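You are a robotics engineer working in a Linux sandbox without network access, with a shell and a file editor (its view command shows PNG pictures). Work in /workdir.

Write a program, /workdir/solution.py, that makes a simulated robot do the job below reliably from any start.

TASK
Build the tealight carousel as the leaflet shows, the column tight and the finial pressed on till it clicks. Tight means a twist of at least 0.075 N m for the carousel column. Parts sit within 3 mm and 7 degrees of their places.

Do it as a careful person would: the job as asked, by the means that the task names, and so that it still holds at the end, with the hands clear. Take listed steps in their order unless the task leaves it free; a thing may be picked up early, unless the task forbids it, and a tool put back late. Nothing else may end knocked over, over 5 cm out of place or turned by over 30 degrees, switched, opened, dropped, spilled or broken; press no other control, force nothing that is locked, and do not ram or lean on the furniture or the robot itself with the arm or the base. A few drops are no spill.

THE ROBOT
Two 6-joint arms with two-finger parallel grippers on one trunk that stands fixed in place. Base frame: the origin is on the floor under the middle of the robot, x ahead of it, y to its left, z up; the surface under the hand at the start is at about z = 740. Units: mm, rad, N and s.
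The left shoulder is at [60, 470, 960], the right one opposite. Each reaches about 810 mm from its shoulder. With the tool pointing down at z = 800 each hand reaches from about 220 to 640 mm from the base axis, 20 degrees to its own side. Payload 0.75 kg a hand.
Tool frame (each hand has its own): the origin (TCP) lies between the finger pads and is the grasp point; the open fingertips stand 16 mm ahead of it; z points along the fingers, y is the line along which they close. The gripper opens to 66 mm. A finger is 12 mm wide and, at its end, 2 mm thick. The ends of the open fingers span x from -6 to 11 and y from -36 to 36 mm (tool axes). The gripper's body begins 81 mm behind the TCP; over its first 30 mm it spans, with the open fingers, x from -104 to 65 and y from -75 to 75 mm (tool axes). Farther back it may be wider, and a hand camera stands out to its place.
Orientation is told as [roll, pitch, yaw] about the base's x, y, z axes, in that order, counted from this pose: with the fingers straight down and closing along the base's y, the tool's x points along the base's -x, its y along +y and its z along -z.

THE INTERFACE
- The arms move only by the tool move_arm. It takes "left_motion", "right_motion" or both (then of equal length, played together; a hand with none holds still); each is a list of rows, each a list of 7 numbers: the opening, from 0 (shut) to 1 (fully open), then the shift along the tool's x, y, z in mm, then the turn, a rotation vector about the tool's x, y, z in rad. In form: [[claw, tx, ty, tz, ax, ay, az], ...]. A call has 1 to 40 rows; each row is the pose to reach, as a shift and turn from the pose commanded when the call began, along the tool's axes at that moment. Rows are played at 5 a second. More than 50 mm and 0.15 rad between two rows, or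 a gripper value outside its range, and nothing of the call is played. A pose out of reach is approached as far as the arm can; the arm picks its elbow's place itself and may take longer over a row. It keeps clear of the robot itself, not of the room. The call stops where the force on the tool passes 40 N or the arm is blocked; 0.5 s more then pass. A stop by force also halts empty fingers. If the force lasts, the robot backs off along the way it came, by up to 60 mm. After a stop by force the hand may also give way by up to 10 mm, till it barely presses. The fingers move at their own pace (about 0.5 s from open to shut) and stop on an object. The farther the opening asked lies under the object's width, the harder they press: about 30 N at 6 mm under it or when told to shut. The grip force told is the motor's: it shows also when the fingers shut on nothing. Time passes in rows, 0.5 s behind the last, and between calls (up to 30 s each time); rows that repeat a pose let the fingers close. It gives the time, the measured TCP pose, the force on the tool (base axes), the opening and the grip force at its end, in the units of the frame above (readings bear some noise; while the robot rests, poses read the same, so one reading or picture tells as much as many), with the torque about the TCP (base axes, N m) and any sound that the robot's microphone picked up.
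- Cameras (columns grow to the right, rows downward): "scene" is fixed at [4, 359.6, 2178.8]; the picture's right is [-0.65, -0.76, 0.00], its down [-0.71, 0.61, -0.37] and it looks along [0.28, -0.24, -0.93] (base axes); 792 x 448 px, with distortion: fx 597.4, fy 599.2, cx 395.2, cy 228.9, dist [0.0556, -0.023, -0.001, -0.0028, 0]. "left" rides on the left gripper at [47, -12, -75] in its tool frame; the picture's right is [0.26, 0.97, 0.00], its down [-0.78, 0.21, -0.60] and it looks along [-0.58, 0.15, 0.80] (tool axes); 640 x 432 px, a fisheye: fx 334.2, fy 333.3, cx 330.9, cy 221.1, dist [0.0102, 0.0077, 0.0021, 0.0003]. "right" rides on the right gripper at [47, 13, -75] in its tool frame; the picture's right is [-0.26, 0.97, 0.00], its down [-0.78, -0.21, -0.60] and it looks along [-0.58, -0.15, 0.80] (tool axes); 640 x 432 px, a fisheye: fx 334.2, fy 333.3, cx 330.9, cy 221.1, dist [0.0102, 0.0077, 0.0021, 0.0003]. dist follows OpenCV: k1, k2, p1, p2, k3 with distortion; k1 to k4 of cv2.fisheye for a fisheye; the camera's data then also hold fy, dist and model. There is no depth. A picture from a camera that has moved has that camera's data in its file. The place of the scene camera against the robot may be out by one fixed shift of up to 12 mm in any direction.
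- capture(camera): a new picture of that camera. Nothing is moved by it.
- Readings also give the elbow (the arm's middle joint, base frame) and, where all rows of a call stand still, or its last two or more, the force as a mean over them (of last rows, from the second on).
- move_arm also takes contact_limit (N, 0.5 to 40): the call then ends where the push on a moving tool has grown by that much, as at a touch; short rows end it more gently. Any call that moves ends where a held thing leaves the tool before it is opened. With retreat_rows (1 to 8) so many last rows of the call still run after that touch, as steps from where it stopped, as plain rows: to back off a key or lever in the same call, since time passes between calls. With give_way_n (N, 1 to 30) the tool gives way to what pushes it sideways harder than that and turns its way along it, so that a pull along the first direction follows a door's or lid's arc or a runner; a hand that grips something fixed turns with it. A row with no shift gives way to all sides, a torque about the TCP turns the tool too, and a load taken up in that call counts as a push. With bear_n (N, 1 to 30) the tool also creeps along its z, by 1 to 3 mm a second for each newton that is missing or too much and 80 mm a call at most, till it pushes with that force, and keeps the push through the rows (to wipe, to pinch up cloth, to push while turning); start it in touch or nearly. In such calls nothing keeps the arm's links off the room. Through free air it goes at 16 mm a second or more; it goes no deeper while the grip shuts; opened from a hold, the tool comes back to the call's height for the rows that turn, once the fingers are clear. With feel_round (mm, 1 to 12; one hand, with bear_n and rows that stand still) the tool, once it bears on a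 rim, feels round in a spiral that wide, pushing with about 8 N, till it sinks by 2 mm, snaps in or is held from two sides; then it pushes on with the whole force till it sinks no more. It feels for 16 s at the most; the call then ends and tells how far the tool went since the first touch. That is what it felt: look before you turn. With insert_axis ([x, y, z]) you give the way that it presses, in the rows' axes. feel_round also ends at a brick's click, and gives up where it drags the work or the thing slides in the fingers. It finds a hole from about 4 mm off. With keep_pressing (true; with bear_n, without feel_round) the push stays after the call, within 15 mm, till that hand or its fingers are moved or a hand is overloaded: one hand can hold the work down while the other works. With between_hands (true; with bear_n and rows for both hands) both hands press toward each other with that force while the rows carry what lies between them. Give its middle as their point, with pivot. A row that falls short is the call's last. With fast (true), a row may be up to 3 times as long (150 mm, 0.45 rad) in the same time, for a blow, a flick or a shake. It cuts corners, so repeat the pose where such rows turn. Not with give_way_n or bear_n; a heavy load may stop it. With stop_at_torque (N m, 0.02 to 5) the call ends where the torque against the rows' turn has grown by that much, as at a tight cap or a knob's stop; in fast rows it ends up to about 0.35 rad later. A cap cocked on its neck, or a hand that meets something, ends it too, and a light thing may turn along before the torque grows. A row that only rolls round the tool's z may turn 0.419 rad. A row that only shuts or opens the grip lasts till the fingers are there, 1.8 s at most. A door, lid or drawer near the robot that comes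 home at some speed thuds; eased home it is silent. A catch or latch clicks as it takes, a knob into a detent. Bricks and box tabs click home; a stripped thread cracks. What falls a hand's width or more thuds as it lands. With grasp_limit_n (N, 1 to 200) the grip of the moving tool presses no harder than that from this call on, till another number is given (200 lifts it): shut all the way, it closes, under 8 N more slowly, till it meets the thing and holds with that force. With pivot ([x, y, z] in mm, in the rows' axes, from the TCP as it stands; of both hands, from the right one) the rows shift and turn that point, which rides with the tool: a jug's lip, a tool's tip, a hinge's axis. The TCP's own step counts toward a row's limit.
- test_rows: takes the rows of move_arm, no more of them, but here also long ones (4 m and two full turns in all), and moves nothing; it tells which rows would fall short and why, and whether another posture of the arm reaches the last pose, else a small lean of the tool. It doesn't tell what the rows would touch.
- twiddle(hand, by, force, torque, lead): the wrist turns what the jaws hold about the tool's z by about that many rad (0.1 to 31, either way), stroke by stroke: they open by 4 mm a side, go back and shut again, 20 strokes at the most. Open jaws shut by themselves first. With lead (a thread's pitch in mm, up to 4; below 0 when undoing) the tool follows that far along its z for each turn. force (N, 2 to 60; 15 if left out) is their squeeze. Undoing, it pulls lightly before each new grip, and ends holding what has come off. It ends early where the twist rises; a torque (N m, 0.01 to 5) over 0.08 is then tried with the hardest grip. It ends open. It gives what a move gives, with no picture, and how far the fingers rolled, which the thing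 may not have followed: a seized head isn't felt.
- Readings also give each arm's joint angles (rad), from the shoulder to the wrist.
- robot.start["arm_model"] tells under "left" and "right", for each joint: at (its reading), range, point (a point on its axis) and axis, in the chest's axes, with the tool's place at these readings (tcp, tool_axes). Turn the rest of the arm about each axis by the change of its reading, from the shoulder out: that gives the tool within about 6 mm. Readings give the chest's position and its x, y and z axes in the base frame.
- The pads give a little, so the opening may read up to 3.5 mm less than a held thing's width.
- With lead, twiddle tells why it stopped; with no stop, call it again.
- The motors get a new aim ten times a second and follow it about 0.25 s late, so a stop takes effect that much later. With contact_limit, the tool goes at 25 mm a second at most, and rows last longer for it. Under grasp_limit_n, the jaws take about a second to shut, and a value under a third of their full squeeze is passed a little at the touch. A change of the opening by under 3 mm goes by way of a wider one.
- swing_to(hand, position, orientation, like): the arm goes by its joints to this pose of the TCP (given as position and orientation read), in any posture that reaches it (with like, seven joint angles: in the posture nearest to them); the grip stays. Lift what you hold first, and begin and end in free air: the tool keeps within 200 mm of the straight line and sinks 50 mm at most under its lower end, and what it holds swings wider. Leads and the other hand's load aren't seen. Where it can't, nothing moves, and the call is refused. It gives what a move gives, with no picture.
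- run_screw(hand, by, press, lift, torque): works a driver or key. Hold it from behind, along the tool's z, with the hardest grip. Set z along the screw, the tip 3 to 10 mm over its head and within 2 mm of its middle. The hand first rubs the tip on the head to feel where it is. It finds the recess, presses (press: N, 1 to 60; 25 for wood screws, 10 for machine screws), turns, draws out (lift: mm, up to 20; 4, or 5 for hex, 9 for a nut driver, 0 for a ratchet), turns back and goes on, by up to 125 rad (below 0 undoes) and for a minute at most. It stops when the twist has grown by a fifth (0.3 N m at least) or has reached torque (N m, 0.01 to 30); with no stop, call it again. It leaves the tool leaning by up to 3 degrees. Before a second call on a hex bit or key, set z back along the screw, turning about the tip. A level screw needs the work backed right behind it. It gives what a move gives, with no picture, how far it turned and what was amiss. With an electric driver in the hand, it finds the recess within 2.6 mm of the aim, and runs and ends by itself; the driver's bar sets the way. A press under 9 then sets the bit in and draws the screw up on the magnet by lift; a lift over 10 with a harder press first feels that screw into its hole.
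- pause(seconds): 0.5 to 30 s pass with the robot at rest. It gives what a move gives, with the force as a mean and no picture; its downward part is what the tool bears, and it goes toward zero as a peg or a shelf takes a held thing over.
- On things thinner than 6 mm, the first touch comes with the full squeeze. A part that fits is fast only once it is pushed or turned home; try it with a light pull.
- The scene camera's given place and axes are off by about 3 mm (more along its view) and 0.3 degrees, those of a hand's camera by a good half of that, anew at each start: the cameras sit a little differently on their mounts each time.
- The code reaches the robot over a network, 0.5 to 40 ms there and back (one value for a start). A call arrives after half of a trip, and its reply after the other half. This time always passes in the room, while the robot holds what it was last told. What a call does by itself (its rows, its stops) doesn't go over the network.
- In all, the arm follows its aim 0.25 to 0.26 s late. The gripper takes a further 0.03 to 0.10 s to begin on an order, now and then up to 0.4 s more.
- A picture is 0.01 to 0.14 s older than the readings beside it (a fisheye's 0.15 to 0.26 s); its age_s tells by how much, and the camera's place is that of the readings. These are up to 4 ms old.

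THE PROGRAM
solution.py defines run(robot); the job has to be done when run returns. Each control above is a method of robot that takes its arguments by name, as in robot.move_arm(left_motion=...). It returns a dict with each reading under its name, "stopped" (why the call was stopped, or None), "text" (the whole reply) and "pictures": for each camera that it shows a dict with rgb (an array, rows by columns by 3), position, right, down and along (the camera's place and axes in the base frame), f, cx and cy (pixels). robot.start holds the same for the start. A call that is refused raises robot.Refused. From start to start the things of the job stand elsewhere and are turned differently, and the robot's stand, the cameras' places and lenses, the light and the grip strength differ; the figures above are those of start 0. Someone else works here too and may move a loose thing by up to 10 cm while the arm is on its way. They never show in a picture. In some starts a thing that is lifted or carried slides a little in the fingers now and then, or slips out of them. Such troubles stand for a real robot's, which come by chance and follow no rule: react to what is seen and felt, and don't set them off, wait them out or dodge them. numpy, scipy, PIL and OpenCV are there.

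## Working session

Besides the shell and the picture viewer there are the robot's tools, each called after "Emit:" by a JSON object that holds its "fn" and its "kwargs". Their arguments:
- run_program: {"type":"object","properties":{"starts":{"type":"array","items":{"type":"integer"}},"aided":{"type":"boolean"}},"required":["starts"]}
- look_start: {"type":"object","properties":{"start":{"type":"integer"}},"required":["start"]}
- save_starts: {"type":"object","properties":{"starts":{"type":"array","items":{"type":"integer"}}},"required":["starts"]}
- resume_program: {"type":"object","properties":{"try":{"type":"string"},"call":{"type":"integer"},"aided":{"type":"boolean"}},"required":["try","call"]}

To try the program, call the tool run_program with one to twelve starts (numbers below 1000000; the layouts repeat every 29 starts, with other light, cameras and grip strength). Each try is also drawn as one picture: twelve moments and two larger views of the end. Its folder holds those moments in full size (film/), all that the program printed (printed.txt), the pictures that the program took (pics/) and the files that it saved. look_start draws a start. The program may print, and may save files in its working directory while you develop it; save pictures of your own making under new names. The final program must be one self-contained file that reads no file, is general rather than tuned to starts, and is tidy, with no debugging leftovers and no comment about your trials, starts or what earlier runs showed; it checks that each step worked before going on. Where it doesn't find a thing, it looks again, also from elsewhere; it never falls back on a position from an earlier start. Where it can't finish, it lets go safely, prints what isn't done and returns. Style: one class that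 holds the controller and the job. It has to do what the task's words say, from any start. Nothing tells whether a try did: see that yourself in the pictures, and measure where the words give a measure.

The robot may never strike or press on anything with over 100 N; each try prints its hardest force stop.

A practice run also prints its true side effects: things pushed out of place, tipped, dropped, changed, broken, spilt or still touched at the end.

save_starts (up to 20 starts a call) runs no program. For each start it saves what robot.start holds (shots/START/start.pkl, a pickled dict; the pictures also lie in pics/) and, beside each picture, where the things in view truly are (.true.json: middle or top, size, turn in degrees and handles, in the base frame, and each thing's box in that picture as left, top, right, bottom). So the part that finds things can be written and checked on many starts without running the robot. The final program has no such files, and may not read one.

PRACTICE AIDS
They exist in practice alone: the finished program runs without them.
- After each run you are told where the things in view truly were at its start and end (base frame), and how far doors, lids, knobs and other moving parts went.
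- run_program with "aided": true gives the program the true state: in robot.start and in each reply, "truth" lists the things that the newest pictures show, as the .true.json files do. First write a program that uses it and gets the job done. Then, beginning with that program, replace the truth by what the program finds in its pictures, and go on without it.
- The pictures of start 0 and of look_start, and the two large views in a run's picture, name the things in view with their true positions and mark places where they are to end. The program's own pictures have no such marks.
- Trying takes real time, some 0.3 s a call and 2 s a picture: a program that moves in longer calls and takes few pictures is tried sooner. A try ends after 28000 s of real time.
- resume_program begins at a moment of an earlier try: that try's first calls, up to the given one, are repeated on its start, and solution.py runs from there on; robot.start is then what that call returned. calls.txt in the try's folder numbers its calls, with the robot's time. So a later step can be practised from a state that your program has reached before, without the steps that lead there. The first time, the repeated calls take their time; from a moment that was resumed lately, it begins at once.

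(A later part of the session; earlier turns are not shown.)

```bash
cd /workdir && cat src/e_hand.py src/f_job.py
```

```text
    # ----------------------------------------------------------------- handling
    def lose(self, thing, why):
        """Looks for a thing that is not where it was believed to be, and ends the step."""
        if thing.kind == 'base' and thing.fitted:
            self.find_carousel()
        else:
            self.search(self.forget(thing))
        raise Trouble(why)

    def close_in(self, pick):
        """Brings the open fingers round a thing, after a look at whether it is still there."""
        hand, thing, arm = pick.hand, pick.thing, self.arms[pick.hand]
        self.park(OTHER[hand])
        arm.claw = pick.opening / FULL_OPENING
        planned = thing.pose @ pick.held_at
        self.travel(hand, planned @ shift(z=-pick.grasp.approach))
        if thing.fitted:
            self.see_carousel(self.look(hand))
        elif not self.confirm(thing, self.look(hand)):
            self.lose(thing, f'the {thing.kind} is no longer there')
        pose = thing.pose @ pick.held_at
        if np.linalg.norm(difference(pose, planned) * [1, 1, 1, 40, 40, 40]) > 8:
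            raise Trouble(f'the {thing.kind} has moved')
        for back in (pick.grasp.approach - 24, 0):
            self.move(hand, pose @ shift(z=-back - 5), 12) if back else None
            self.settle(hand, pose @ shift(z=-back), TIP, pose[:3, 2], 4)
        if np.linalg.norm(carry(pose, TIP) - carry(self.tool(hand), TIP)) > 3:
            self.back_off(hand, pick.grasp.approach)
            raise Trouble(f'the fingers do not get round the {thing.kind}')

    def grab(self, pick):
        """Takes hold of a thing."""
        if pick is None:
            raise Trouble('a thing cannot be grasped')
        hand, thing, arm = pick.hand, pick.thing, self.arms[pick.hand]
        self.close_in(pick)
        self.set_claw(hand, 0)
        if not self.holds(hand, pick.grasp):
            self.set_claw(hand, pick.opening)
            self.back_off(hand, pick.grasp.approach)
            self.lose(thing, f'the fingers missed the {thing.kind}')
        seen = inverse(self.tool(hand)) @ thing.pose @ pick.held_at
        pinched = carry(seen, TIP - 4 * UP) * [1, 0, 1]
        arm.grip = about(TIP - 4 * UP, rot_y(turn_of(seen[:3, :3])[1])[None], pinched)[0] @ inverse(pick.held_at)
        arm.load, arm.grasp, thing.hand = thing, pick.grasp, hand

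    def holds(self, hand, grasp):
        """Whether the shut fingers stand as far apart as a grasp needs."""
        return (3 if 7 < grasp.width < 14.5 and grasp.cost else grasp.width - 4) < self.arms[hand].width < grasp.width + 2.5

    def lift(self, hand):
        """Lifts what a hand has taken and looks how it lies in the fingers."""
        load, height = self.pose_of(self.arms[hand].load), 28.0
        for column in self.parts('column', True):
            if np.linalg.norm((load - column.pose)[:2, 3]) < 45:
                height = max(height, (column.pose - load)[2, 3] + PIN_TOP + 20)
        self.rise(hand, height)
        self.check_load(hand)

    def check_load(self, hand):
        """A picture that shows a hand's load in its fingers."""
        arm = self.arms[hand]
        if self.holds(hand, arm.grasp):
            view = self.look(hand)
            if self.confirm_load(hand, view):
                return view
            raise Trouble(f'the {arm.load.kind} has shifted in the fingers')
        raise Trouble(f'the {arm.load.kind} has slipped')

    def back_off(self, hand, distance):
        """Draws a hand back along its fingers as far as it reaches, and upward from there."""
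        for share in (1, .6, .3, 0):
            path = self.line(hand, self.tool(hand) @ shift(z=-distance * share))
            if path:
                self.follow(hand, path, 10)
                break
        if share < 1:
            self.rise(hand, distance * (1 - share))

    def release(self, hand):
        """Opens the fingers as far as there is room and draws them away."""
        arm = self.arms[hand]
        thing = arm.load
        self.relax(hand)
        thing.pose = self.pose_of(thing)
        opening = self.opening_for(hand, self.tool(hand), arm.grasp.width,
                                   near(self.obstacles(), thing.pose, 250))[1]
        arm.load = thing.hand = None
        self.set_claw(hand, min(opening, arm.grasp.width + 14))
        self.back_off(hand, arm.grasp.approach)

    def lay_down(self, hand, goals, later=0.0):
        """Lays a hand's load down at the best of the poses goals, and looks how it lies."""
        arm = self.arms[hand]
        thing = arm.load
        goal = self.best_setting(hand, arm.grip, arm.width, goals, 10, self.obstacles(), later)[1]
        if goal is None:
            raise Trouble(f'there is no place for the {thing.kind}')
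        pose = goal @ inverse(arm.grip)
        self.travel(hand, shift(z=25) @ pose)
        self.move(hand, shift(z=-1) @ pose, 5)
        self.release(hand)
        self.search(self.forget(thing))

    def press_down(self, hand, pose, point, entry, force):
        """Lowers a hand's load, guiding its point, into an opening that begins entry mm over
        where the tool has this pose, till the arm leans on it with about force N. On the
        opening's rim it feels around. Gives what the load then lacks to be in."""
        offsets, self.clicked = list(SPIRAL), False
        for _ in range(40):
            left, sideways = self.miss(hand, pose, point, -UP)
            inside, bearing = left < entry - 3, self.leaning(hand) > force
            if left < -3 or self.clicked and inside or bearing and (inside or not offsets or left > entry + 4):
                break
            aim = shift(*-sideways) @ pose if inside else shift(*offsets.pop(0)) @ pose if bearing else pose
            step = 0 if bearing else np.clip(left, 2.5, 8) if inside and self.leaning(hand) < 1 else 2.5
            if not self.creep(hand, aim, point, -UP, step, free=left > entry + 2):
                break
        return self.miss(hand, pose, point, -UP)[0]

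    def confirm_host(self, kind, view):
        """Corrects the poses of the carousel and of the part that takes one of this kind."""
        host = self.parts(SEATS[kind].host)[0]
        self.see_carousel(view)
        if host.kind in ROTORS and not self.see_rotor(host, view):
            self.lose(self.parts('base')[0], f'the {host.kind} does not show')

    def fit(self, hand):
        """Puts a hand's load in its place in the carousel and keeps holding it there."""
        arm = self.arms[hand]
        kind, seat = arm.load.kind, SEATS[arm.load.kind]
        host = self.parts(seat.host)[0]

        def tool(height):
            return shift(z=height) @ host.pose @ place @ inverse(arm.grip)

        def come_to(height):
            self.move(hand, tool(height + 3), 6)
            self.settle(hand, tool(height), carry(arm.grip, seat.point), -UP)

        def is_over(within):
            self.confirm_host(kind, self.check_load(hand))
            return np.linalg.norm(self.miss(hand, tool(0), carry(arm.grip, seat.point), -UP)[1]) < within

        for _ in range(3):
            cost, goal = self.best_seat(hand, kind, arm.grip, arm.width, self.obstacles())
            if cost > 45:
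                raise Trouble(f'the {kind} cannot be fitted as it is held')
            place = inverse(host.pose) @ goal
            self.travel(hand, tool(seat.over + 18))
            if is_over(12):
                break
        if seat.over > seat.entry:
            come_to(seat.over + 4)
        for attempt in range(6):
            come_to(seat.entry + 4.5)
            if is_over(3):
                left = self.press_down(hand, tool(0), carry(arm.grip, seat.point), seat.entry, seat.force + attempt / 2)
                if self.clicked if kind == 'finial' else left < seat.slack:
                    return host.pose @ place
                self.relax(hand)
                self.rise(hand, max(seat.entry + 10 - left, 6), 6)
        raise Trouble(f'the {kind} does not go in')

    # ------------------------------------------------------------------ the job
    def work(self):
        """Does the job, or else tells what is left undone; the hands end empty and out of the way."""
        try:
            self.build()
            print('The carousel is built.')
        except (Trouble, self.robot.Refused) as trouble:
            print(f'Not done, as {trouble}: {", ".join(self.undone()) or "the last check"}.')
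        finally:
            self.let_go()

    def let_go(self):
        """Lays down what the hands hold and takes them out of the way, as far as that works."""
        for step, *arguments in [(self.recover,)] + [(step, hand) for hand in HANDS for step in (self.open_hand, self.park)]:
            try:
                step(*arguments)
            except (Trouble, self.robot.Refused) as trouble:
                print(f'While letting go: {trouble}.')

    def open_hand(self, hand):
        if self.arms[hand].load:
            self.release(hand)

    def build(self):
        for hand in HANDS:
            self.swing(hand, arm_joints(hand, PARKED[hand]))
        self.search()
        self.persist(self.place_base)
        self.go_on()

    def go_on(self):
        for _ in range(3):
            for kind in SEATS:
                while len(self.parts(kind, True)) < KIT[kind]:
                    self.persist(self.add, kind)
                if kind == 'column' and not self.tight:
                    self.persist(self.tighten)
            self.persist(self.inspect)
            if not self.undone():
                return
        raise Trouble('a part does not stay in its place')

    def undone(self):
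        return [f'{count - len(self.parts(kind, True))} x {kind} not fitted' for kind, count in KIT.items()
                if len(self.parts(kind, True)) < count] + ['column not tightened'] * (not self.tight)

    def persist(self, step, *arguments):
        """Does a step, anew after each trouble, till it tells that it is done."""
        for attempt in range(10):
            try:
                self.recover()
                if step(*arguments, attempt):
                    return
            except (Trouble, self.robot.Refused) as trouble:
                self.note(trouble)
        raise Trouble('no try worked')

    def note(self, trouble):
        print(f'Trying again: {trouble}.')

    def recover(self):
        """Empties the hands after a trouble, and finds what has been lost."""
        for hand, arm in self.arms.items():
            if arm.load and self.holds(hand, arm.grasp):
                kind = arm.load.kind
                rests = [RESTS[kind][0][0], resting(kind, self.pose_of(arm.load)[:3, :3])]
                rests = np.array([shift(z=fall) @ rest for fall in (0, 8, 16) for rest in rests])
                spots = (self.free_spots(SHAPES[kind].radius, ())[:, None] @ turns(12)).reshape(-1, 1, 4, 4)
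                self.lay_down(hand, (spots @ rests).reshape(-1, 4, 4), np.tile([0, 4, 3, 7, 6, 10], len(spots)))
            elif arm.load:
                self.search(self.forget(arm.load))

    def place_base(self, attempt):
        """Slides the base by its stud to where the hands can work on it."""
        if not self.parts('base'):
            self.search()
            return False
        base = self.parts('base')[0]
        goal, in_the_way = self.base_goal(base)
        way = goal - base.pose[:2, 3]
        for thing in in_the_way:
            pick = self.clearing_pick(thing, goal, way)
            self.grab(pick)
            self.lift(pick.hand)
            self.lay_down(pick.hand, pick.use.goals, pick.use.later)
        if np.linalg.norm(way) < 9:
            base.fitted = True
            return True
        moved, points = shift(*way) @ base.pose @ turns(24), self.obstacles([base])
        pick = self.best_pick([base], {hand: [Record(grasp=grasp, cost=self.best_setting(
            hand, inverse(grasp.pose), grasp.width, moved, 0, points)[0]) for grasp in GRASPS['base'][0] if grasp.fits]
            for hand in HANDS})
        self.grab(pick)
        self.move(pick.hand, shift(*(way + 4 * unit(way))) @ self.tool(pick.hand), 6)
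        self.release(pick.hand)
        base.pose = frame(rot_z(yaw_of(base.pose)), [*base.pose[:2, 3], MAT_Z])
        if not self.confirm(base, self.look(pick.hand), LEVEL * 2, (20, 14, 8, 5, 3, 2)):
            self.lose(base, 'the base has not come along')
        base.fitted = np.linalg.norm(goal - base.pose[:2, 3]) < 12
        return base.fitted

    def add(self, kind, attempt):
        """Fits one more part of a kind, or else lays one down so that it can be fitted."""
        if kind in self.missing() and not self.parts(kind, False):
            self.search()
        pick = self.plan_pick(kind, 16 + 8 * attempt)
        hand, thing = pick.hand, pick.thing
        self.grab(pick)
        self.lift(hand)
        if pick.use.goals is not None:
            self.lay_down(hand, pick.use.goals, pick.use.later)
            return False
        seat = self.fit(hand)
        self.release(hand)
        thing.pose, thing.fitted = seat, True
        view = self.look(hand)
        self.see_rotors(view)
        self.check_seat(thing, [view])
        return True

    def see_rotors(self, view):
        self.see_carousel(view)
        for kind in ROTORS:
            for rotor in self.parts(kind, True):
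                self.see_rotor(rotor, view)

    def check_seat(self, thing, views):
        """Makes sure that a fitted part sits in its place; if not, it counts as loose again."""
        for more in (True, True, False):
            seen = judge(thing.kind, thing.pose, views, self.screens(thing), SEATED)
            off = difference(seen.pose, thing.pose)
            if seen.trust > TRUST and off[2] < SEATS[thing.kind].slack and np.linalg.norm(off[3:5]) < .1:
                if thing.kind == 'column':
                    thing.pose = thing.pose @ frame(rot_z(off[5]))
                return
            for view in self.view_of(carry(thing.pose, SHAPES[thing.kind].middle), 190, views) if more else ():
                self.see_rotors(view)
                views = views[-1:] + [view]
        thing.fitted = False
        if seen.trust <= TRUST:
            self.lose(thing, f'the {thing.kind} is not in its place')
        thing.pose = seen.pose
        raise Trouble(f'the {thing.kind} is not fully in')

    def inspect(self, attempt):
        """Looks at the carousel from three sides, and closer at each part that seems amiss."""
        middle, views = self.parts('base')[0].pose[:3, 3] + 70 * UP, []
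        for _ in range(3):
            for view in self.view_of(middle, 270, views):
                self.see_rotors(view)
                views.append(view)
        for thing in [thing for thing in self.things if thing.fitted and thing.kind in SEATS]:
            seen = judge(thing.kind, thing.pose, views, self.screens(thing), SEATED)
            if seen.count > 60 and seen.trust < .3 or seen.trust > SURE and (seen.pose - thing.pose)[2, 3] > 3:
                self.check_seat(thing, views)
        return True

    def tighten(self, attempt):
        """Screws the column on from straight above, pressing so that the base cannot turn along."""
        column, base = self.parts('column')[0], self.parts('base')[0]
        grasps, options = turns(8) @ SPANNER.pose, []
        for hand in HANDS:
            q, costs = self.reach_costs(hand, column.pose @ grasps, [APPROACH * UP])
            options += zip(costs + 20 * (q[:, 5] + STROKE / 2) ** 2, [hand] * 8, grasps)
        cost, hand, held_at = min(options, key=lambda option: option[0])
        if cost == np.inf:
            raise Trouble('the column is out of reach')
        self.close_in(Record(hand=hand, thing=column, grasp=SPANNER, held_at=held_at, opening=44.0))
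        self.relax(hand)
        twist = self.screw(hand)
        self.relax(hand)
        self.set_claw(hand, 44)
        self.back_off(hand, APPROACH)
        self.see_carousel(self.look(hand), turned=True)
        self.tight = twist >= TWIST
        return self.tight

    def screw(self, hand):
        """Turns the column stroke by stroke till it is tight. Gives the last twist in N m, less
        what the wrist takes to turn it while it runs free."""
        arm, torques = self.arms[hand], []
        start = arm.aim
        for stroke in range(8):
            self.set_claw(hand, 0)
            if not self.holds(hand, SPANNER):
                break
            pressed = start + (.018 + .005 * max(stroke - 4, 0)) * SHOULDER_STEP
            for turn in np.linspace(0, STROKE, 17)[1:]:
                if not self.play(hand, [pressed + turn * ROLL]):
                    return 0.0
                torques.append(self.reply[hand + '_wrist_torque'][2])
                twist = torques[-1] - min(np.median(torques + [.1] * 4), .14)
                if twist >= TWIST:
                    return twist
            self.play(hand, [start + STROKE * ROLL])
            self.set_claw(hand, 44)
            self.play(hand, [start])
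        return 0.0

    def see_carousel(self, view, turned=False):
        """Corrects the pose of the carousel by a view; it may have been turned far."""
        base = self.parts('base')[0]
        if turned:
            self.put_at(base, self.spun('base', base.pose, [view], self.screens(base, *self.parts('tealight', True))))
        shown = len(visible_edges(view, SHAPES['base'], base.pose, self.screens(base)))
        if shown > 25 and not self.confirm(base, view, LEVEL) and (shown > 60 or not self.parts('deck', True)):
            self.lose(base, 'the carousel has been moved')

    def find_carousel(self):
        """Finds the base again, with all that is fitted to it."""
        base, views = self.parts('base')[0], []
        built = [thing for thing in self.things if thing.fitted]
        for _ in range(4):
            views += self.view_of(base.pose[:3, 3], 330, views)
            places = np.array([shift(x, y) @ base.pose for x in range(-120, 121, 6) for y in range(-120, 121, 6)])
            merits = sum(colour_scores(views, SHAPES[thing.kind], places @ inverse(base.pose) @ thing.pose, 60)[0]
                         for thing in built if thing.kind in TOPS)
            before = base.pose
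            self.put_at(base, fit_edges(views, SHAPES['base'], places[np.argmax(merits)], LEVEL, (12, 8, 5))[0])
            screens = self.screens(base, *self.parts('tealight', True))
            seen = judge('base', self.spun('base', base.pose, views, screens), views, self.screens(base), LEVEL)
            if len(views) > 1 and seen.trust > SURE:
                turned = wrap(yaw_of(seen.pose) - yaw_of(before), np.pi / 2)
                return self.put_at(base, frame(rot_z(yaw_of(before) + turned), [*seen.pose[:2, 3], MAT_Z]))
            self.put_at(base, before)
        raise Trouble('the carousel is not found')


def run(robot):
    CarouselBuilder(robot).work()
```

```bash
cd /workdir && cat src/cf_find.py
```

```text
    # ------------------------------------------------------------------ finding
    def screens(self, *skipped):
        """The shapes and poses of all known things but the skipped ones."""
        return [(SHAPES[thing.kind], self.pose_of(thing)) for thing in self.things
                if not any(thing is other for other in skipped)]

    def find_leaflet(self, views):
        """Finds the leaflet behind the mat by its drawings."""
        poses = np.array([frame(rot_z(yaw), [*(self.mat + [x, y]), TABLE_Z]) for x in range(196, 270, 9)
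                          for y in range(-120, 121, 10) for yaw in np.linspace(-.2, .2, 9)])
        pose = poses[colour_scores(views, FIGURES, poses, 50)[0].argmax()]
        self.leaflet = climb(lambda poses: colour_scores(views, FIGURES, poses)[0], FIGURES, pose, [5, 5, 0, 0, 0, .03])[0]

    def candidates(self, kind, views, centre=None, radius=None):
        """Places at which the views show the colour of a kind, the likeliest first."""
        colour, _, heights, breadth, _ = MARKS[kind]
        low, high = self.mat - [210, 560], self.mat + [380, 560]
        if centre is not None:
            low, high = np.maximum(low, centre[:2] - radius - breadth), np.minimum(high, centre[:2] + radius + breadth)
        flat = np.moveaxis(np.mgrid[low[0]:high[0]:4, low[1]:high[1]:4], 0, -1)
        by_leaflet = (flat - self.leaflet[:2, 3]) @ self.leaflet[:2, :2]
        on_leaflet = (by_leaflet[..., 0] > -12) & (np.abs(by_leaflet[..., 1]) < 215)
        layers, maps = [], []
        for height in heights:
            layers.append(np.dstack([flat, self.ground(flat) + height]))
            labels = np.array([labels_at(view, carry(inverse(view.pose), layers[-1]).astype(np.float32))
                               for view in views])
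            share = (labels == colour).sum(0) / ((labels > 0).sum(0) + .5) * ~on_leaflet
            maps.append(cv2.GaussianBlur(share, (0, 0), breadth / 4))
        best, level = np.max(maps, 0) * np.where(self.ground(flat) > TABLE_Z, 1, .6), np.argmax(maps, 0)
        peaks = np.argwhere((best >= cv2.dilate(best, np.ones((9, 9)))) & (best > .05))
        return [layers[level[i, j]][i, j] for i, j in peaks[np.argsort(-best[tuple(peaks.T)])]]

    @staticmethod
    def views_of(views, place, count=4):
        """The views that show most around a place, the nearest first."""
        around = place + np.vstack([ring(12, 0, 4), ring(45, 0, 8)])
        shown = [np.mean((labels_at(view, carry(inverse(view.pose), around)) > 0) * np.repeat([2, .5], [4, 8]))
                 / np.linalg.norm(view.pose[:3, 3] - place) for view in views]
        return [views[i] for i in np.argsort(shown)[::-1][:count] if shown[i] > 0]

    def lying_merit(self, views, shape, count=160):
        """A measure of poses: how well their colours fit and how well they rest on the ground."""
        corners = shape.corners[::len(shape.corners) // 40 + 1]

        def merit(poses):
            points = corners @ poses[:, :3, :3].transpose(0, 2, 1) + poses[:, None, :3, 3]
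            gap = (points[..., 2] - self.ground(points, -2)).min(1)
            unrest = np.maximum(-gap - 1, 0) + np.clip(gap - 2, 0, 10) / 4
            return colour_scores(views, shape, poses, count)[0] / len(views) - unrest * shape.radius * .6
        return merit

    def rough_poses(self, kind, place, views, level):
        """The poses near a place in which the colours of a part fit the views best."""
        shape, (_, pivot, heights, breadth, rotations) = SHAPES[kind], MARKS[kind]
        reach, pivot = max(breadth / 3, 3), np.array(pivot, float)
        if level:
            tilt = .15 if np.ptp(self.ground(place + ring(shape.radius, 0, 12))) and kind != 'base' else .01
            poses = about(pivot, rotations, np.r_[place[:2], self.ground(place) + heights[0]])
            spread = [reach, reach, 1.5, tilt, tilt, .1]
        else:
            poses = about(pivot, rotations if kind == 'vane' else np.vstack([rotations, FALLEN]), place)
            laid = np.vstack([turns(36) @ shift(*-carry(rests[0], pivot)[:2]) @ rests[0] for rests in RESTS[kind]])
            poses = np.vstack([poses] + [shift(*spot[:2], self.ground(place)) @ laid
                                         for spot in place + np.vstack([np.zeros(3), ring(10, 0, 6)])])
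            spread = [reach, reach, 3, .12, .12, .12]
        merits, merit, found = self.lying_merit(views[:3], shape, 70)(poses), self.lying_merit(views, shape), []
        for _ in range(1 if level else 8):
            pose = poses[merits.argmax()]
            merits[np.einsum('nij,ij->n', poses[:, :3, :3], pose[:3, :3]) > 2.7] = -np.inf
            found.append(climb(merit, shape, pose, spread))
        return [pose for pose, _ in sorted(found, key=lambda option: -option[1])[:5]]

    def identify(self, kind, place, views, screens, fallen):
        """The part of this kind that best explains the views near a place."""
        shape, views = SHAPES[kind], self.views_of(views, place)
        if not views:
            return None
        merit = self.lying_merit(views, shape)

        def fitted(pose, spread=FREE):
            part = judge(kind, pose, views, screens, spread)
            corners = carry(part.pose, shape.corners)
            part.trust *= np.clip(2 + (corners[:, 2] - self.ground(corners, -4)).min() / 4, 0, 1)
            part.worth = part.trust * part.agreement * max(merit(part.pose[None])[0], 0)
            return part

        best = max((fitted(self.spun(kind, pose, views, screens)) for pose in self.rough_poses(
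            kind, place, views, kind == 'base' or kind != 'vane' and not fallen)), key=lambda part: part.worth)
        for _ in range(4 if kind == 'vane' and best.trust > .2 else 0):
            rivals = [fitted(best.pose @ change) for change in MISTAKES]
            if max(rival.worth for rival in rivals) < 1.02 * best.worth:
                if rivals[0].trust > best.trust - .03:
                    best.trust = min(best.trust, SURE)
                break
            best = max(rivals, key=lambda part: part.worth)
        if kind != 'vane' and best.pose[2, 2] > .85:
            middle = carry(best.pose, shape.middle)
            ground = self.ground(middle + ring(12 if shape.radius > 25 else 2, 0, 8)).max()
            level = frame(rot_z(yaw_of(best.pose)), [*middle[:2], ground])
            best = max(best, fitted(level, LEVEL), key=lambda part: part.trust + .06 * is_level(part.pose))
        return best

    @staticmethod
    def spun(kind, pose, views, screens):
        """The pose turned about its axis so that rings, holes and flats lie as in the views."""
        period, count = SYMMETRY.get(kind, (0, 0))
        if not count:
            return pose
        shape, spread = SHAPES[kind], LEVEL if kind == 'base' else FREE
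        pose = fit_edges(views, shape, pose, LEVEL, (8, 5, 3), screens)[0]
        options = [fit_edges(views[:2], shape, pose @ frame(rot_z(period * k / count)), spread, (6, 3, 2), screens)
                   for k in range(count)]
        return max(options, key=lambda option: option[1])[0]

    def find(self, kind, views, centre=None, radius=None, fallen=False):
        """A part of this kind that the views show and that is not known yet, or None."""
        screens, best = self.screens(), None
        views = without(views, [(SHAPES[thing.kind], self.pose_of(thing)) for thing in self.things
                                if not (fallen and thing.fitted) or MARKS[thing.kind][0] == MARKS[kind][0]])
        for place in self.candidates(kind, views, centre, radius)[:8]:
            found = self.identify(kind, place, views, screens, fallen)
            if found and found.agreement > .4 and (best is None or found.trust > best.trust):
                best = found
            if best and best.trust > .68:
                break
        return best if best and best.trust > TRUST else None

    def parts(self, kind, fitted=None):
        return [thing for thing in self.things if thing.kind == kind and fitted in (None, thing.fitted)]

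    def missing(self):
        return [kind for kind in MARKS if len(self.parts(kind)) < KIT[kind]]

    def take_stock(self, views, centre=None, radius=None, fallen=False):
        """Looks in the views for the parts that are not known."""
        for kind in self.missing():
            while kind in self.missing():
                found = self.find(kind, views, centre, radius, fallen)
                if not found:
                    break
                self.things.append(found)

    def view_of(self, place, distance, taken=(), hands=HANDS):
        """A picture of a place from that far, from another side than the views taken."""
        options, points = [], self.obstacles()
        for hand in hands:
            arm, eye = self.arms[hand], MOUNT[hand][:3, 3]
            tools = about(eye + distance * unit(SIGHT - eye), VIEWING, place)
            q, costs = self.reach_costs(hand, tools, [])
            rays = VIEWING @ unit(SIGHT - eye)
            costs += 5 * (1 + rays[:, 2]) + .3 * np.abs(q - arm.q).max(1) + 10 * bool(arm.load)
            for view in taken:
                costs += 3 * np.exp(-np.square(rays - unit(place - view.pose[:3, 3])).sum(1) / .2)
            options += [(cost, hand, tool) for cost, tool in zip(costs, tools) if cost < np.inf]
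        for _, hand, tool in sorted(options, key=lambda option: option[0]):
            if self.room(hand, tool, FULL_OPENING, points) > 25:
                self.park(OTHER[hand])
                if not self.arms[hand].load:
                    self.arms[hand].claw = 1.0
                self.travel(hand, tool)
                return [self.look(hand)]
        return []

    def survey(self, earlier=()):
        """Pictures of the whole workplace, from other sides than the earlier ones."""
        views = {}
        for hand in (hand for hand in HANDS + HANDS if hand not in views):
            own = []
            for x, y in SURVEY:
                place = np.r_[self.mat + [x, y * SIDE[hand]], MAT_Z]
                own += self.view_of(place, 310, self.views_of(earlier, place, 2) + own[-1:], [hand])
            cells = cell_from_outline([view for view in own if view.on_grid], self.mat)
            self.arms[hand].errors[16:18] += cells
            if not cells.any():
                views[hand] = own
                for view in own:
                    if not view.on_grid:
                        self.locate(view)
        return sum(views.values(), [])

    def search_near(self, place):
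        """Looks round a place, from up to four sides, for the parts that are not known."""
        views, known = [], len(self.things)
        for count in range(4):
            views += self.view_of(place, 270, views)
            if count and views:
                self.take_stock(views, place, 150, count > 1)
            if len(self.things) > known:
                if count == 3 or min(thing.trust for thing in self.things[known:]) > SURE:
                    return
                del self.things[known:]

    def search(self, place=None):
        """Finds the parts that are not known: around a place first, then everywhere."""
        views = []
        if place is not None:
            self.search_near(place)
        for again in (False, True):
            if self.missing():
                known = len(self.things)
                views += self.survey(views)
                self.find_leaflet(views)
                self.take_stock(views)
                if again or place is not None:
                    self.take_stock(views, fallen=True)
                for thing in self.things[known:]:
                    if thing.trust <= SURE:
                        self.search_near(self.forget(thing))

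    def forget(self, thing):
        """Drops a thing from the known ones. Gives the place on the ground where it last was."""
        place = carry(self.pose_of(thing), SHAPES[thing.kind].middle)
        self.things = [other for other in self.things if other is not thing]
        if thing.hand:
            self.arms[thing.hand].load = None
        return np.r_[place[:2], self.ground(place)]

    def confirm(self, thing, view, spread=None, reaches=(9, 6, 4, 3, 2, 2)):
        """Corrects the pose of a thing that lies by a close view. Tells whether it is there."""
        spread = (LEVEL if is_level(thing.pose) else FREE / 2) if spread is None else spread
        seen = judge(thing.kind, thing.pose, [view], self.screens(thing), spread, reaches)
        if seen.trust > TRUST:
            self.put_at(thing, seen.pose)
        return seen.trust > TRUST

    def see_rotor(self, rotor, view):
        """Corrects how far the deck or the hub, which spin freely, has turned with what rides
        on it. Tells whether it shows."""
        shape, riders = SHAPES[rotor.kind], self.riders(rotor)
        screens = self.screens(rotor, *riders)
        turn = max((fit_edges([view], shape, rotor.pose @ frame(rot_z(turn)), ON_AXIS, (5, 3, 2), screens)
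                    for turn in np.radians([0, -10, 10, -20, 20, 30])), key=lambda option: option[1])[0]
        steps = turn @ turns(6) @ inverse(rotor.pose)
        merits = np.array([fit_edges([view], shape, step @ rotor.pose, ON_AXIS, (2,), screens)[1]
                           + .05 * step[0, 0] for step in steps])
        bare = without([view], [(SHAPES[thing.kind], self.pose_of(thing)) for thing in self.things if thing.hand])
        for rider in riders:
            kind = SHAPES[rider.kind]
            merits += colour_scores(bare, kind, steps @ rider.pose)[0] / (2 * kind.radius ** 2)
        self.put_at(rotor, steps[merits.argmax()] @ rotor.pose)
        return self.confirm(rotor, view, ON_AXIS, (3, 2))

    def riders(self, host):
        return [thing for thing in self.things
                if thing.fitted and thing.kind in SEATS and SEATS[thing.kind].host == host.kind]

    def put_at(self, thing, pose):
        """Notes a thing's new pose; what is fitted to it goes along."""
        step = pose @ inverse(thing.pose)
        thing.pose = pose
        for rider in self.riders(thing):
            self.put_at(rider, step @ rider.pose)

    def confirm_load(self, hand, view):
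        """Corrects how a hand holds its load by a view. Tells whether the load shows, or is hidden."""
        arm = self.arms[hand]
        kind, pose, hinge = arm.load.kind, view.tool @ arm.grip, view.tool @ shift(*TIP) @ shift(z=-4)
        screens = self.screens(arm.load)
        seen = judge(kind, pose, [view], screens, HELD, hinge=hinge)
        if seen.count < 15:
            return True

        def better(spread, axes, fit_spread):
            slid = climb(lambda poses: colour_scores([view], SHAPES[kind], poses)[0], SHAPES[kind], pose, spread, axes=axes)[0]
            return max(seen, judge(kind, slid, [view], screens, fit_spread, hinge=hinge),
                       key=lambda option: option.trust - .015 * np.linalg.norm(difference(option.pose, pose)[:3]) + .03 * (option is seen))

        for reach in (1, 2.5) if seen.trust < .65 else ():
            seen = better(reach * np.array([3, 0, 3, 0, .12, 0]), view.tool[:3, :3], HELD * 2)
        if seen.trust < .6 and kind == 'vane':
            seen = better([3, 3, 3, .3, .08, .08], pose[:3, :3], FREE)
        if seen.trust > TRUST:
            arm.grip = inverse(view.tool) @ seen.pose
        return seen.trust > TRUST
```

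```bash
cd /workdir && cat src/d_plan.py
```

```text
    # ------------------------------------------------------------ keeping clear
    def ground(self, points, margin=1.0):
        """The height of the table, the mat or the carousel's flat tops under points."""
        height = np.where((np.abs(points[..., :2] - self.mat) < MAT_HALF + margin).all(-1), MAT_Z, TABLE_Z)
        for thing in self.things:
            if thing.fitted and thing.kind in TOPS:
                radius, top = TOPS[thing.kind]
                over = np.square(points[..., :2] - thing.pose[:2, 3]).sum(-1) < (radius + margin) ** 2
                height = np.maximum(height, over * (thing.pose[2, 3] + top))
        return height

    def pose_of(self, thing):
        return thing.pose if thing.hand is None else self.tool(thing.hand) @ self.arms[thing.hand].grip

    def obstacles(self, without=()):
        """Points on all that stands on the table."""
        return np.vstack([carry(thing.pose, SHAPES[thing.kind].hull) for thing in self.things
                          if thing.hand is None and not any(thing is skipped for skipped in without)]
                         + [STAND, carry(self.leaflet, LEAFLET.hull)])

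    def arm_points(self, hand):
        """Points on a hand, its forearm and what it holds."""
        arm = self.arms[hand]
        joints = arm_chain(hand, arm.q)[1]
        parts = hand_parts(hand, self.tool(hand), arm.width)
        parts += [(SHAPES[arm.load.kind], self.pose_of(arm.load))] if arm.load else []
        forearm = np.linspace(joints[2], joints[4], 20)[:, None] + ARM_RADIUS * np.r_[np.eye(3), -np.eye(3)]
        return np.vstack([carry(pose, shape.hull) for shape, pose in parts] + [forearm.reshape(-1, 3)])

    def room(self, hand, tool, width, points):
        """How far a hand at this pose keeps from points and from the ground."""
        corners = FINGER + [0, width / 2, 0]
        fingers = carry(tool, np.concatenate([corners, corners * [1, -1, 1]]))
        return min(hand_room(hand, tool, width, points), 2 * (fingers[:, 2] - self.ground(fingers)).min(),
                   (HAND_BODY[hand].corners @ tool[2, :3]).min() + tool[2, 3] - MAT_Z - 5)

    def way_to(self, hand, goal):
        """Joint readings that lead to goal over what is in the way, as low as is safe."""
        arm, points = self.arms[hand], np.vstack([self.obstacles(), self.arm_points(OTHER[hand])])
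        tree = cKDTree(points)
        width = max(arm.width, arm.claw * FULL_OPENING * (arm.load is None))
        load = carry(arm.grip, SHAPES[arm.load.kind].hull[::6]) if arm.load else NOTHING

        def room_at(q):
            tool, joints = self.tool(hand, q), arm_chain(hand, q)[1]
            carried = carry(tool, load)
            return tool[:3, 3], min(
                self.room(hand, tool, width, points), carried[:, 2].min(initial=1e4) - MAT_Z,
                tree.query(carried, distance_upper_bound=40)[0].min(initial=40),
                tree.query(np.linspace(joints[2], joints[4], 12), distance_upper_bound=90)[0].min() - ARM_RADIUS)

        ends, best = [room_at(arm.q), room_at(goal)], (-np.inf, None)
        lifts = (0, .06, .12, .2, .3, .45)
        for first, last in sorted(((a, b) for a in lifts for b in lifts), key=lambda ab: sum(ab) + max(ab)):
            corners = [arm.q, arm.q - first * SHOULDER_STEP, goal - last * SHOULDER_STEP, goal]
            samples = np.vstack([np.linspace(a, b, int(np.abs((b - a) * [25, 25, 20, 10, 10, 6]).max()) + 2)[1:]
                                 for a, b in zip(corners, corners[1:])])
            spare = np.inf
            for q in samples[np.argsort(np.arange(len(samples)) % 4, kind='stable')]:
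                place, room = room_at(q)
                spare = min(spare, room - min(22, *(free - 2 + .2 * np.linalg.norm(place - end) for end, free in ends)))
                if spare < min(best[0], 0):
                    break
            if spare >= 0:
                return corners[1:]
            best = max(best, (spare, corners[1:]), key=lambda option: option[0])
        if best[0] < -15:
            raise Trouble('the way is blocked')
        return best[1]

    def travel(self, hand, pose):
        """Goes to a true pose over what is in the way."""
        goal = self.joints_for(hand, pose)
        if goal is None:
            raise Trouble('a place is out of reach')
        if not self.arms[hand].aim_known:
            self.swing(hand, self.arms[hand].q)
        if not self.follow(hand, self.way_to(hand, goal)):
            raise Trouble('the arm was stopped on its way')

    def park(self, hand):
        if np.linalg.norm(difference(PARKED[hand], self.tool(hand))[:3]) > 60:
            self.travel(hand, PARKED[hand])

    # ---------------------------------------------------------- choosing grasps
    def reach_costs(self, hand, tools, ways):
        """Joint angles for true tool poses, and how awkward they are there and ways further."""
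        arm = self.arms[hand]
        zeros = arm.errors[:6]
        tools = shift(*-arm.errors[16:19]) @ tools
        q, costs = postures(hand, tools, zeros)
        for way in ways:
            moved = tools.copy()
            moved[:, :3, 3] += way
            further, cost = postures(hand, moved, zeros)
            costs = np.where(np.abs(further - q).max(1) < 1, np.maximum(costs, .5 * cost), np.inf)
        return q, costs

    def picks(self, thing, hand, uses):
        """The ways in which a hand can reach a thing where it lies, for one of these uses."""
        found, spins = [], GRASPS[thing.kind][1]
        for use in uses:
            tools = thing.pose @ spins @ use.grasp.pose
            if use.cost < np.inf and tools[:, 2, 2].min() < -.45:
                costs = self.reach_costs(hand, tools, [-use.grasp.approach * tools[:, :3, 2], 30 * UP])[1]
                costs += use.cost + use.grasp.cost + 2 * (1 + tools[:, 2, 2])
                found += [Record(thing=thing, hand=hand, use=use, grasp=use.grasp, held_at=spins[i] @ use.grasp.pose,
                                 cost=costs[i]) for i in np.flatnonzero((costs < np.inf) & (tools[:, 2, 2] < -.45))]
        return found

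    def opening_for(self, hand, tool, width, points):
        """The best opening with which to come at a grasp, and the cost of how tight that is."""
        options = []
        shut = self.room(hand, tool, width, points)
        for gap in (7, 4.5, 2.5) if shut > -1 else ():
            opening = min(width + 2 * gap, FULL_OPENING)
            room = min(shut, *(self.room(hand, tool @ shift(z=-back), opening, points) + back / 20
                               for back in (0, 18, 40)))
            options.append((tightness(room) + tightness(gap) / 2, opening))
            if room > gap:
                break
        return min(options, default=(np.inf, FULL_OPENING))

    def best_setting(self, hand, grip, width, goals, over, points, later=0.0):
        """Of the poses goals, which cost so much later, the one in which a hand can best put what
        it holds by grip, coming down from over mm above; with its cost."""
        tools = goals @ inverse(grip)
        costs = self.reach_costs(hand, tools, [(over + 20) * UP, -25 * tools[:, :3, 2]])[1]
        costs += 2 * (1 + tools[:, 2, 2]) + later
        best = (np.inf, None)
        for i in np.argsort(costs)[:30]:
            if costs[i] + .3 >= best[0]:
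                break
            room = self.room(hand, tools[i], width + 6, points)
            if costs[i] + tightness(room) < best[0]:
                room = min(room, self.room(hand, tools[i] @ shift(z=-20), width + 6, points),
                           self.room(hand, shift(z=over) @ tools[i], width, points))
            if costs[i] + tightness(room) < best[0]:
                eye, sight = carry(tools[i], [MOUNT[hand][:3, 3], TIP])
                share = np.clip((points - eye) @ (sight - eye) / ((sight - eye) @ (sight - eye)), 0, .8)
                hidden = np.linalg.norm(eye + share[:, None] * (sight - eye) - points, axis=1).min(initial=99) < 7
                best = min(best, (costs[i] + tightness(room) + 2 * hidden, goals[i]), key=lambda option: option[0])
        return best

    def best_pick(self, things, uses, limit=70.0):
        """The cheapest grasp of any of the things. uses holds, for each hand and grasp that is
        of use, what is done with it and what that costs. None if all cost more than limit."""
        options = [pick for thing in things for hand in HANDS for pick in self.picks(thing, hand, uses[hand])]
        points, best = {id(thing): near(self.obstacles([thing]), thing.pose, 330) for thing in things}, None
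        for pick in sorted(options, key=lambda option: option.cost):
            if pick.cost + 1 >= limit:
                break
            tight, pick.opening = self.opening_for(pick.hand, pick.thing.pose @ pick.held_at, pick.grasp.width,
                                                   points[id(pick.thing)])
            pick.cost += tight
            if pick.cost < limit:
                best, limit = pick, pick.cost
        return best

    def free_seats(self, kind):
        """The poses that a further part of this kind may take in the carousel."""
        seat = SEATS[kind]
        places = [place for place in self.parts(seat.host)[0].pose @ seat.places
                  if all(np.linalg.norm(part.pose[:3, 3] - place[:3, 3]) > 9 for part in self.parts(kind, True))]
        return (np.array(places)[:, None] @ seat.spins).reshape(-1, 4, 4)

    def seat_costs(self, kind, hand):
        """How awkward it is at best for a hand to reach each of the free seats of a kind."""
        goals = self.free_seats(kind)
        costs = np.min([self.reach_costs(hand, goals @ grasp.pose, [40 * UP])[1] for grasp in GRASPS[kind][0] if grasp.fits], 0)
        spins = len(SEATS[kind].spins)
        return costs.reshape(-1, spins).min(1).repeat(spins).clip(0, 8)

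    def best_seat(self, hand, kind, grip, width, points):
        """The free seat that a hand should fill, with its cost; it leaves the other hand those that suit it."""
        theirs = self.seat_costs(kind, OTHER[hand]) * any(
            SIDE[hand] * thing.pose[1, 3] < 0 for thing in self.parts(kind, False) if not thing.hand)
        return self.best_setting(hand, grip, width, self.free_seats(kind), SEATS[kind].over, points, theirs.max() - theirs)

    def fittings(self, kind):
        """For each hand, the grasps by which it can fit a part of this kind."""
        goals = self.free_seats(kind)
        points = near(self.obstacles(), goals[0] @ shift(z=80), 330)
        return {hand: [Record(grasp=grasp, goals=None, cost=self.best_setting(
            hand, inverse(grasp.pose), grasp.width, goals, SEATS[kind].over, points)[0])
            for grasp in GRASPS[kind][0] if grasp.fits] for hand in HANDS}

    def pick_costs(self, poses, uses, points):
        """What it would cost to pick a part up from each of these poses, alike but for their turn."""
        options = [(np.full(len(poses), np.inf), None, None)]
        for hand, use in ((hand, use) for hand in HANDS for use in uses[hand] if use.cost < 40):
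            tools = poses @ use.grasp.pose
            if tools[0, 2, 2] < -.45:
                cost = self.reach_costs(hand, tools, [-use.grasp.approach * tools[:, :3, 2]])[1]
                options.append((cost + use.cost + use.grasp.cost + 2 * (1 + tools[0, 2, 2])
                                + self.opening_for(hand, tools[0], use.grasp.width, NOTHING)[0], hand, use.grasp))
        costs = np.array([option[0] for option in options])
        for i, best in enumerate(costs.argmin(0)):
            if best:
                _, hand, grasp = options[best]
                costs[:, i] += tightness(hand_room(hand, poses[i] @ grasp.pose, grasp.width + 14, points))
        return costs.min(0)

    def relays(self, kind, uses, kept_free=()):
        """The grasps by which a hand can lay a part down so that it can be picked up for one of
        these uses. The discs kept_free stay free."""
        breadth = np.linalg.norm(carry(RESTS[kind][0][0], SHAPES[kind].corners)[:, :2], axis=1).max()
        spots = self.free_spots(breadth, kept_free)
        points, yaws = self.obstacles(), turns(12)
        laid = {hand: [] for hand in HANDS}
        poses = (spots[:, None] @ yaws).reshape(-1, 4, 4)
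        for rests in RESTS[kind][:3] if len(spots) else ():
            later = self.pick_costs(poses @ rests[0], {hand: uses[hand] + laid[hand] for hand in HANDS}, points)
            if kind != 'vane' and is_level(rests[0]):
                later = later.reshape(len(spots), -1).min(1).repeat(len(yaws))
            for grasp in GRASPS[kind][0]:
                falls = [((fall + carry(rest, SHAPES[kind].middle)[2] * (kind == 'vane')) / 8 + 3 * tool[2, 2] - 1,
                          shift(z=fall) @ rest)
                         for rest in rests for tool in [poses[0] @ rest @ grasp.pose] if tool[2, 2] < -.05
                         for fall in ((0, 7, 14, 21, 28) if kind == 'vane' else (0,))
                         if self.room('left', shift(z=fall) @ tool, grasp.width + 14, NOTHING) > 4]
                for hand in HANDS if falls else ():
                    cost, release = min(falls, key=lambda option: option[0])
                    cost += self.best_setting(hand, inverse(grasp.pose), grasp.width, poses @ release, 10, points, later)[0]
                    laid[hand].append(Record(grasp=grasp, goals=poses @ release, later=later, cost=RELAY_COST + 3 + cost))
        return laid

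    def free_spots(self, radius, kept_free):
        """Up to 40 level poses on the mat for a thing of that radius, those with most room."""
        spots = self.mat + np.mgrid[-140:141:35, -300:301:40].reshape(2, -1).T
        room = cKDTree(self.obstacles()[:, :2]).query(spots)[0] - radius
        for centre, reach in kept_free:
            room = np.minimum(room, np.linalg.norm(spots - centre, axis=1) - reach - radius)
        room *= (np.abs(spots - self.mat) < MAT_HALF - radius - 8).all(1)
        return np.array([shift(*spots[i], MAT_Z) for i in np.argsort(-room)[:40] if room[i] > 15]).reshape(-1, 4, 4)

    def plan_pick(self, kind, limit):
        """The best pick of a loose part of this kind: to fit it if that costs under limit, or else
        to lay it down better. A part that the growing carousel would cover goes first."""
        uses, loose, laid = self.fittings(kind), self.parts(kind, False), None
        middle = self.parts('base')[0].pose[:2, 3]
        gaps = [np.linalg.norm(carry(thing.pose, SHAPES[kind].hull)[:, :2] - middle, axis=1).min() for thing in loose]
        for things in ([loose[np.argmin(gaps)]] if min(gaps, default=np.inf) < CROWDED[kind] else [], loose):
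            pick = self.best_pick(things, uses, limit)
            if things and not pick:
                laid = laid or self.relays(kind, uses)
                pick = self.best_pick(things, {hand: uses[hand] + laid[hand] for hand in HANDS})
            if pick:
                return pick
        raise Trouble(f'no {kind} can be grasped' if loose else f'no {kind} is found')

    def clearing_pick(self, thing, goal, way):
        """The best pick to lay a thing down clear of the way that the base takes to goal."""
        kept_free = [(goal - way * share, 105) for share in (.5, 1)] + [(goal, 105 if thing.kind == 'tealight' else 170)]
        uses = [Record(grasp=grasp, cost=0.0) for grasp in GRASPS[thing.kind][0] if grasp.fits]
        return self.best_pick([thing], self.relays(thing.kind, dict.fromkeys(HANDS, uses), kept_free))

    def base_goal(self, base):
        """Where the base should stand for both hands to reach over it and one of them straight
        down on the column; with the things that are in its way there."""
        spots = np.array([(self.mat[0] + x, y) for x in range(-102, 1, 6) for y in range(-90, 91, 6)]
                         + [base.pose[:2, 3]])
        over = np.array([frame(DOWN, [x, y, MAT_Z + BASE_TOP + 105]) for x, y in spots])
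        reach = {hand: np.min([self.reach_costs(hand, over @ spin, [-35 * UP])[1] for spin in turns(6)], 0)
                 for hand in HANDS}
        costs = (np.minimum(*reach.values()) + np.square((np.hypot(spots[:, 0] - 60, 470 + np.abs(spots[:, 1])) - 555).clip(0) / 16)
                 + (self.mat[0] - 84 - spots[:, 0]).clip(0) / 20
                 + np.linalg.norm(spots - base.pose[:2, 3], axis=1).clip(0, 10) / 10)
        ways = spots - base.pose[:2, 3]
        blocks = []
        for thing in self.things:
            if thing is not base and not thing.fitted:
                points = carry(thing.pose, SHAPES[thing.kind].hull[::8])[:, :2] - base.pose[:2, 3]
                along = np.clip(ways @ points.T / ((ways * ways).sum(1)[:, None] + 1e-9), 0, 1)
                room = np.linalg.norm(points - along[..., None] * ways[:, None], axis=2).min(1) - 90
                hit = room < min(7, np.linalg.norm(points, axis=1).min() - 91)
                hit |= np.linalg.norm(points - ways[:, None], axis=2).min(1) < {'vane': 115, 'finial': 170}.get(thing.kind, 0)
                costs += np.where(hit, {'vane': 8, **{kind: np.inf for kind, _, _ in RACKS}}.get(thing.kind, 3), 0)
                blocks.append((thing, hit))
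        best = costs.argmin()
        if costs[best] == np.inf:
            raise Trouble('there is no room for the base')
        return spots[best], [thing for thing, hit in blocks if hit[best]]
```

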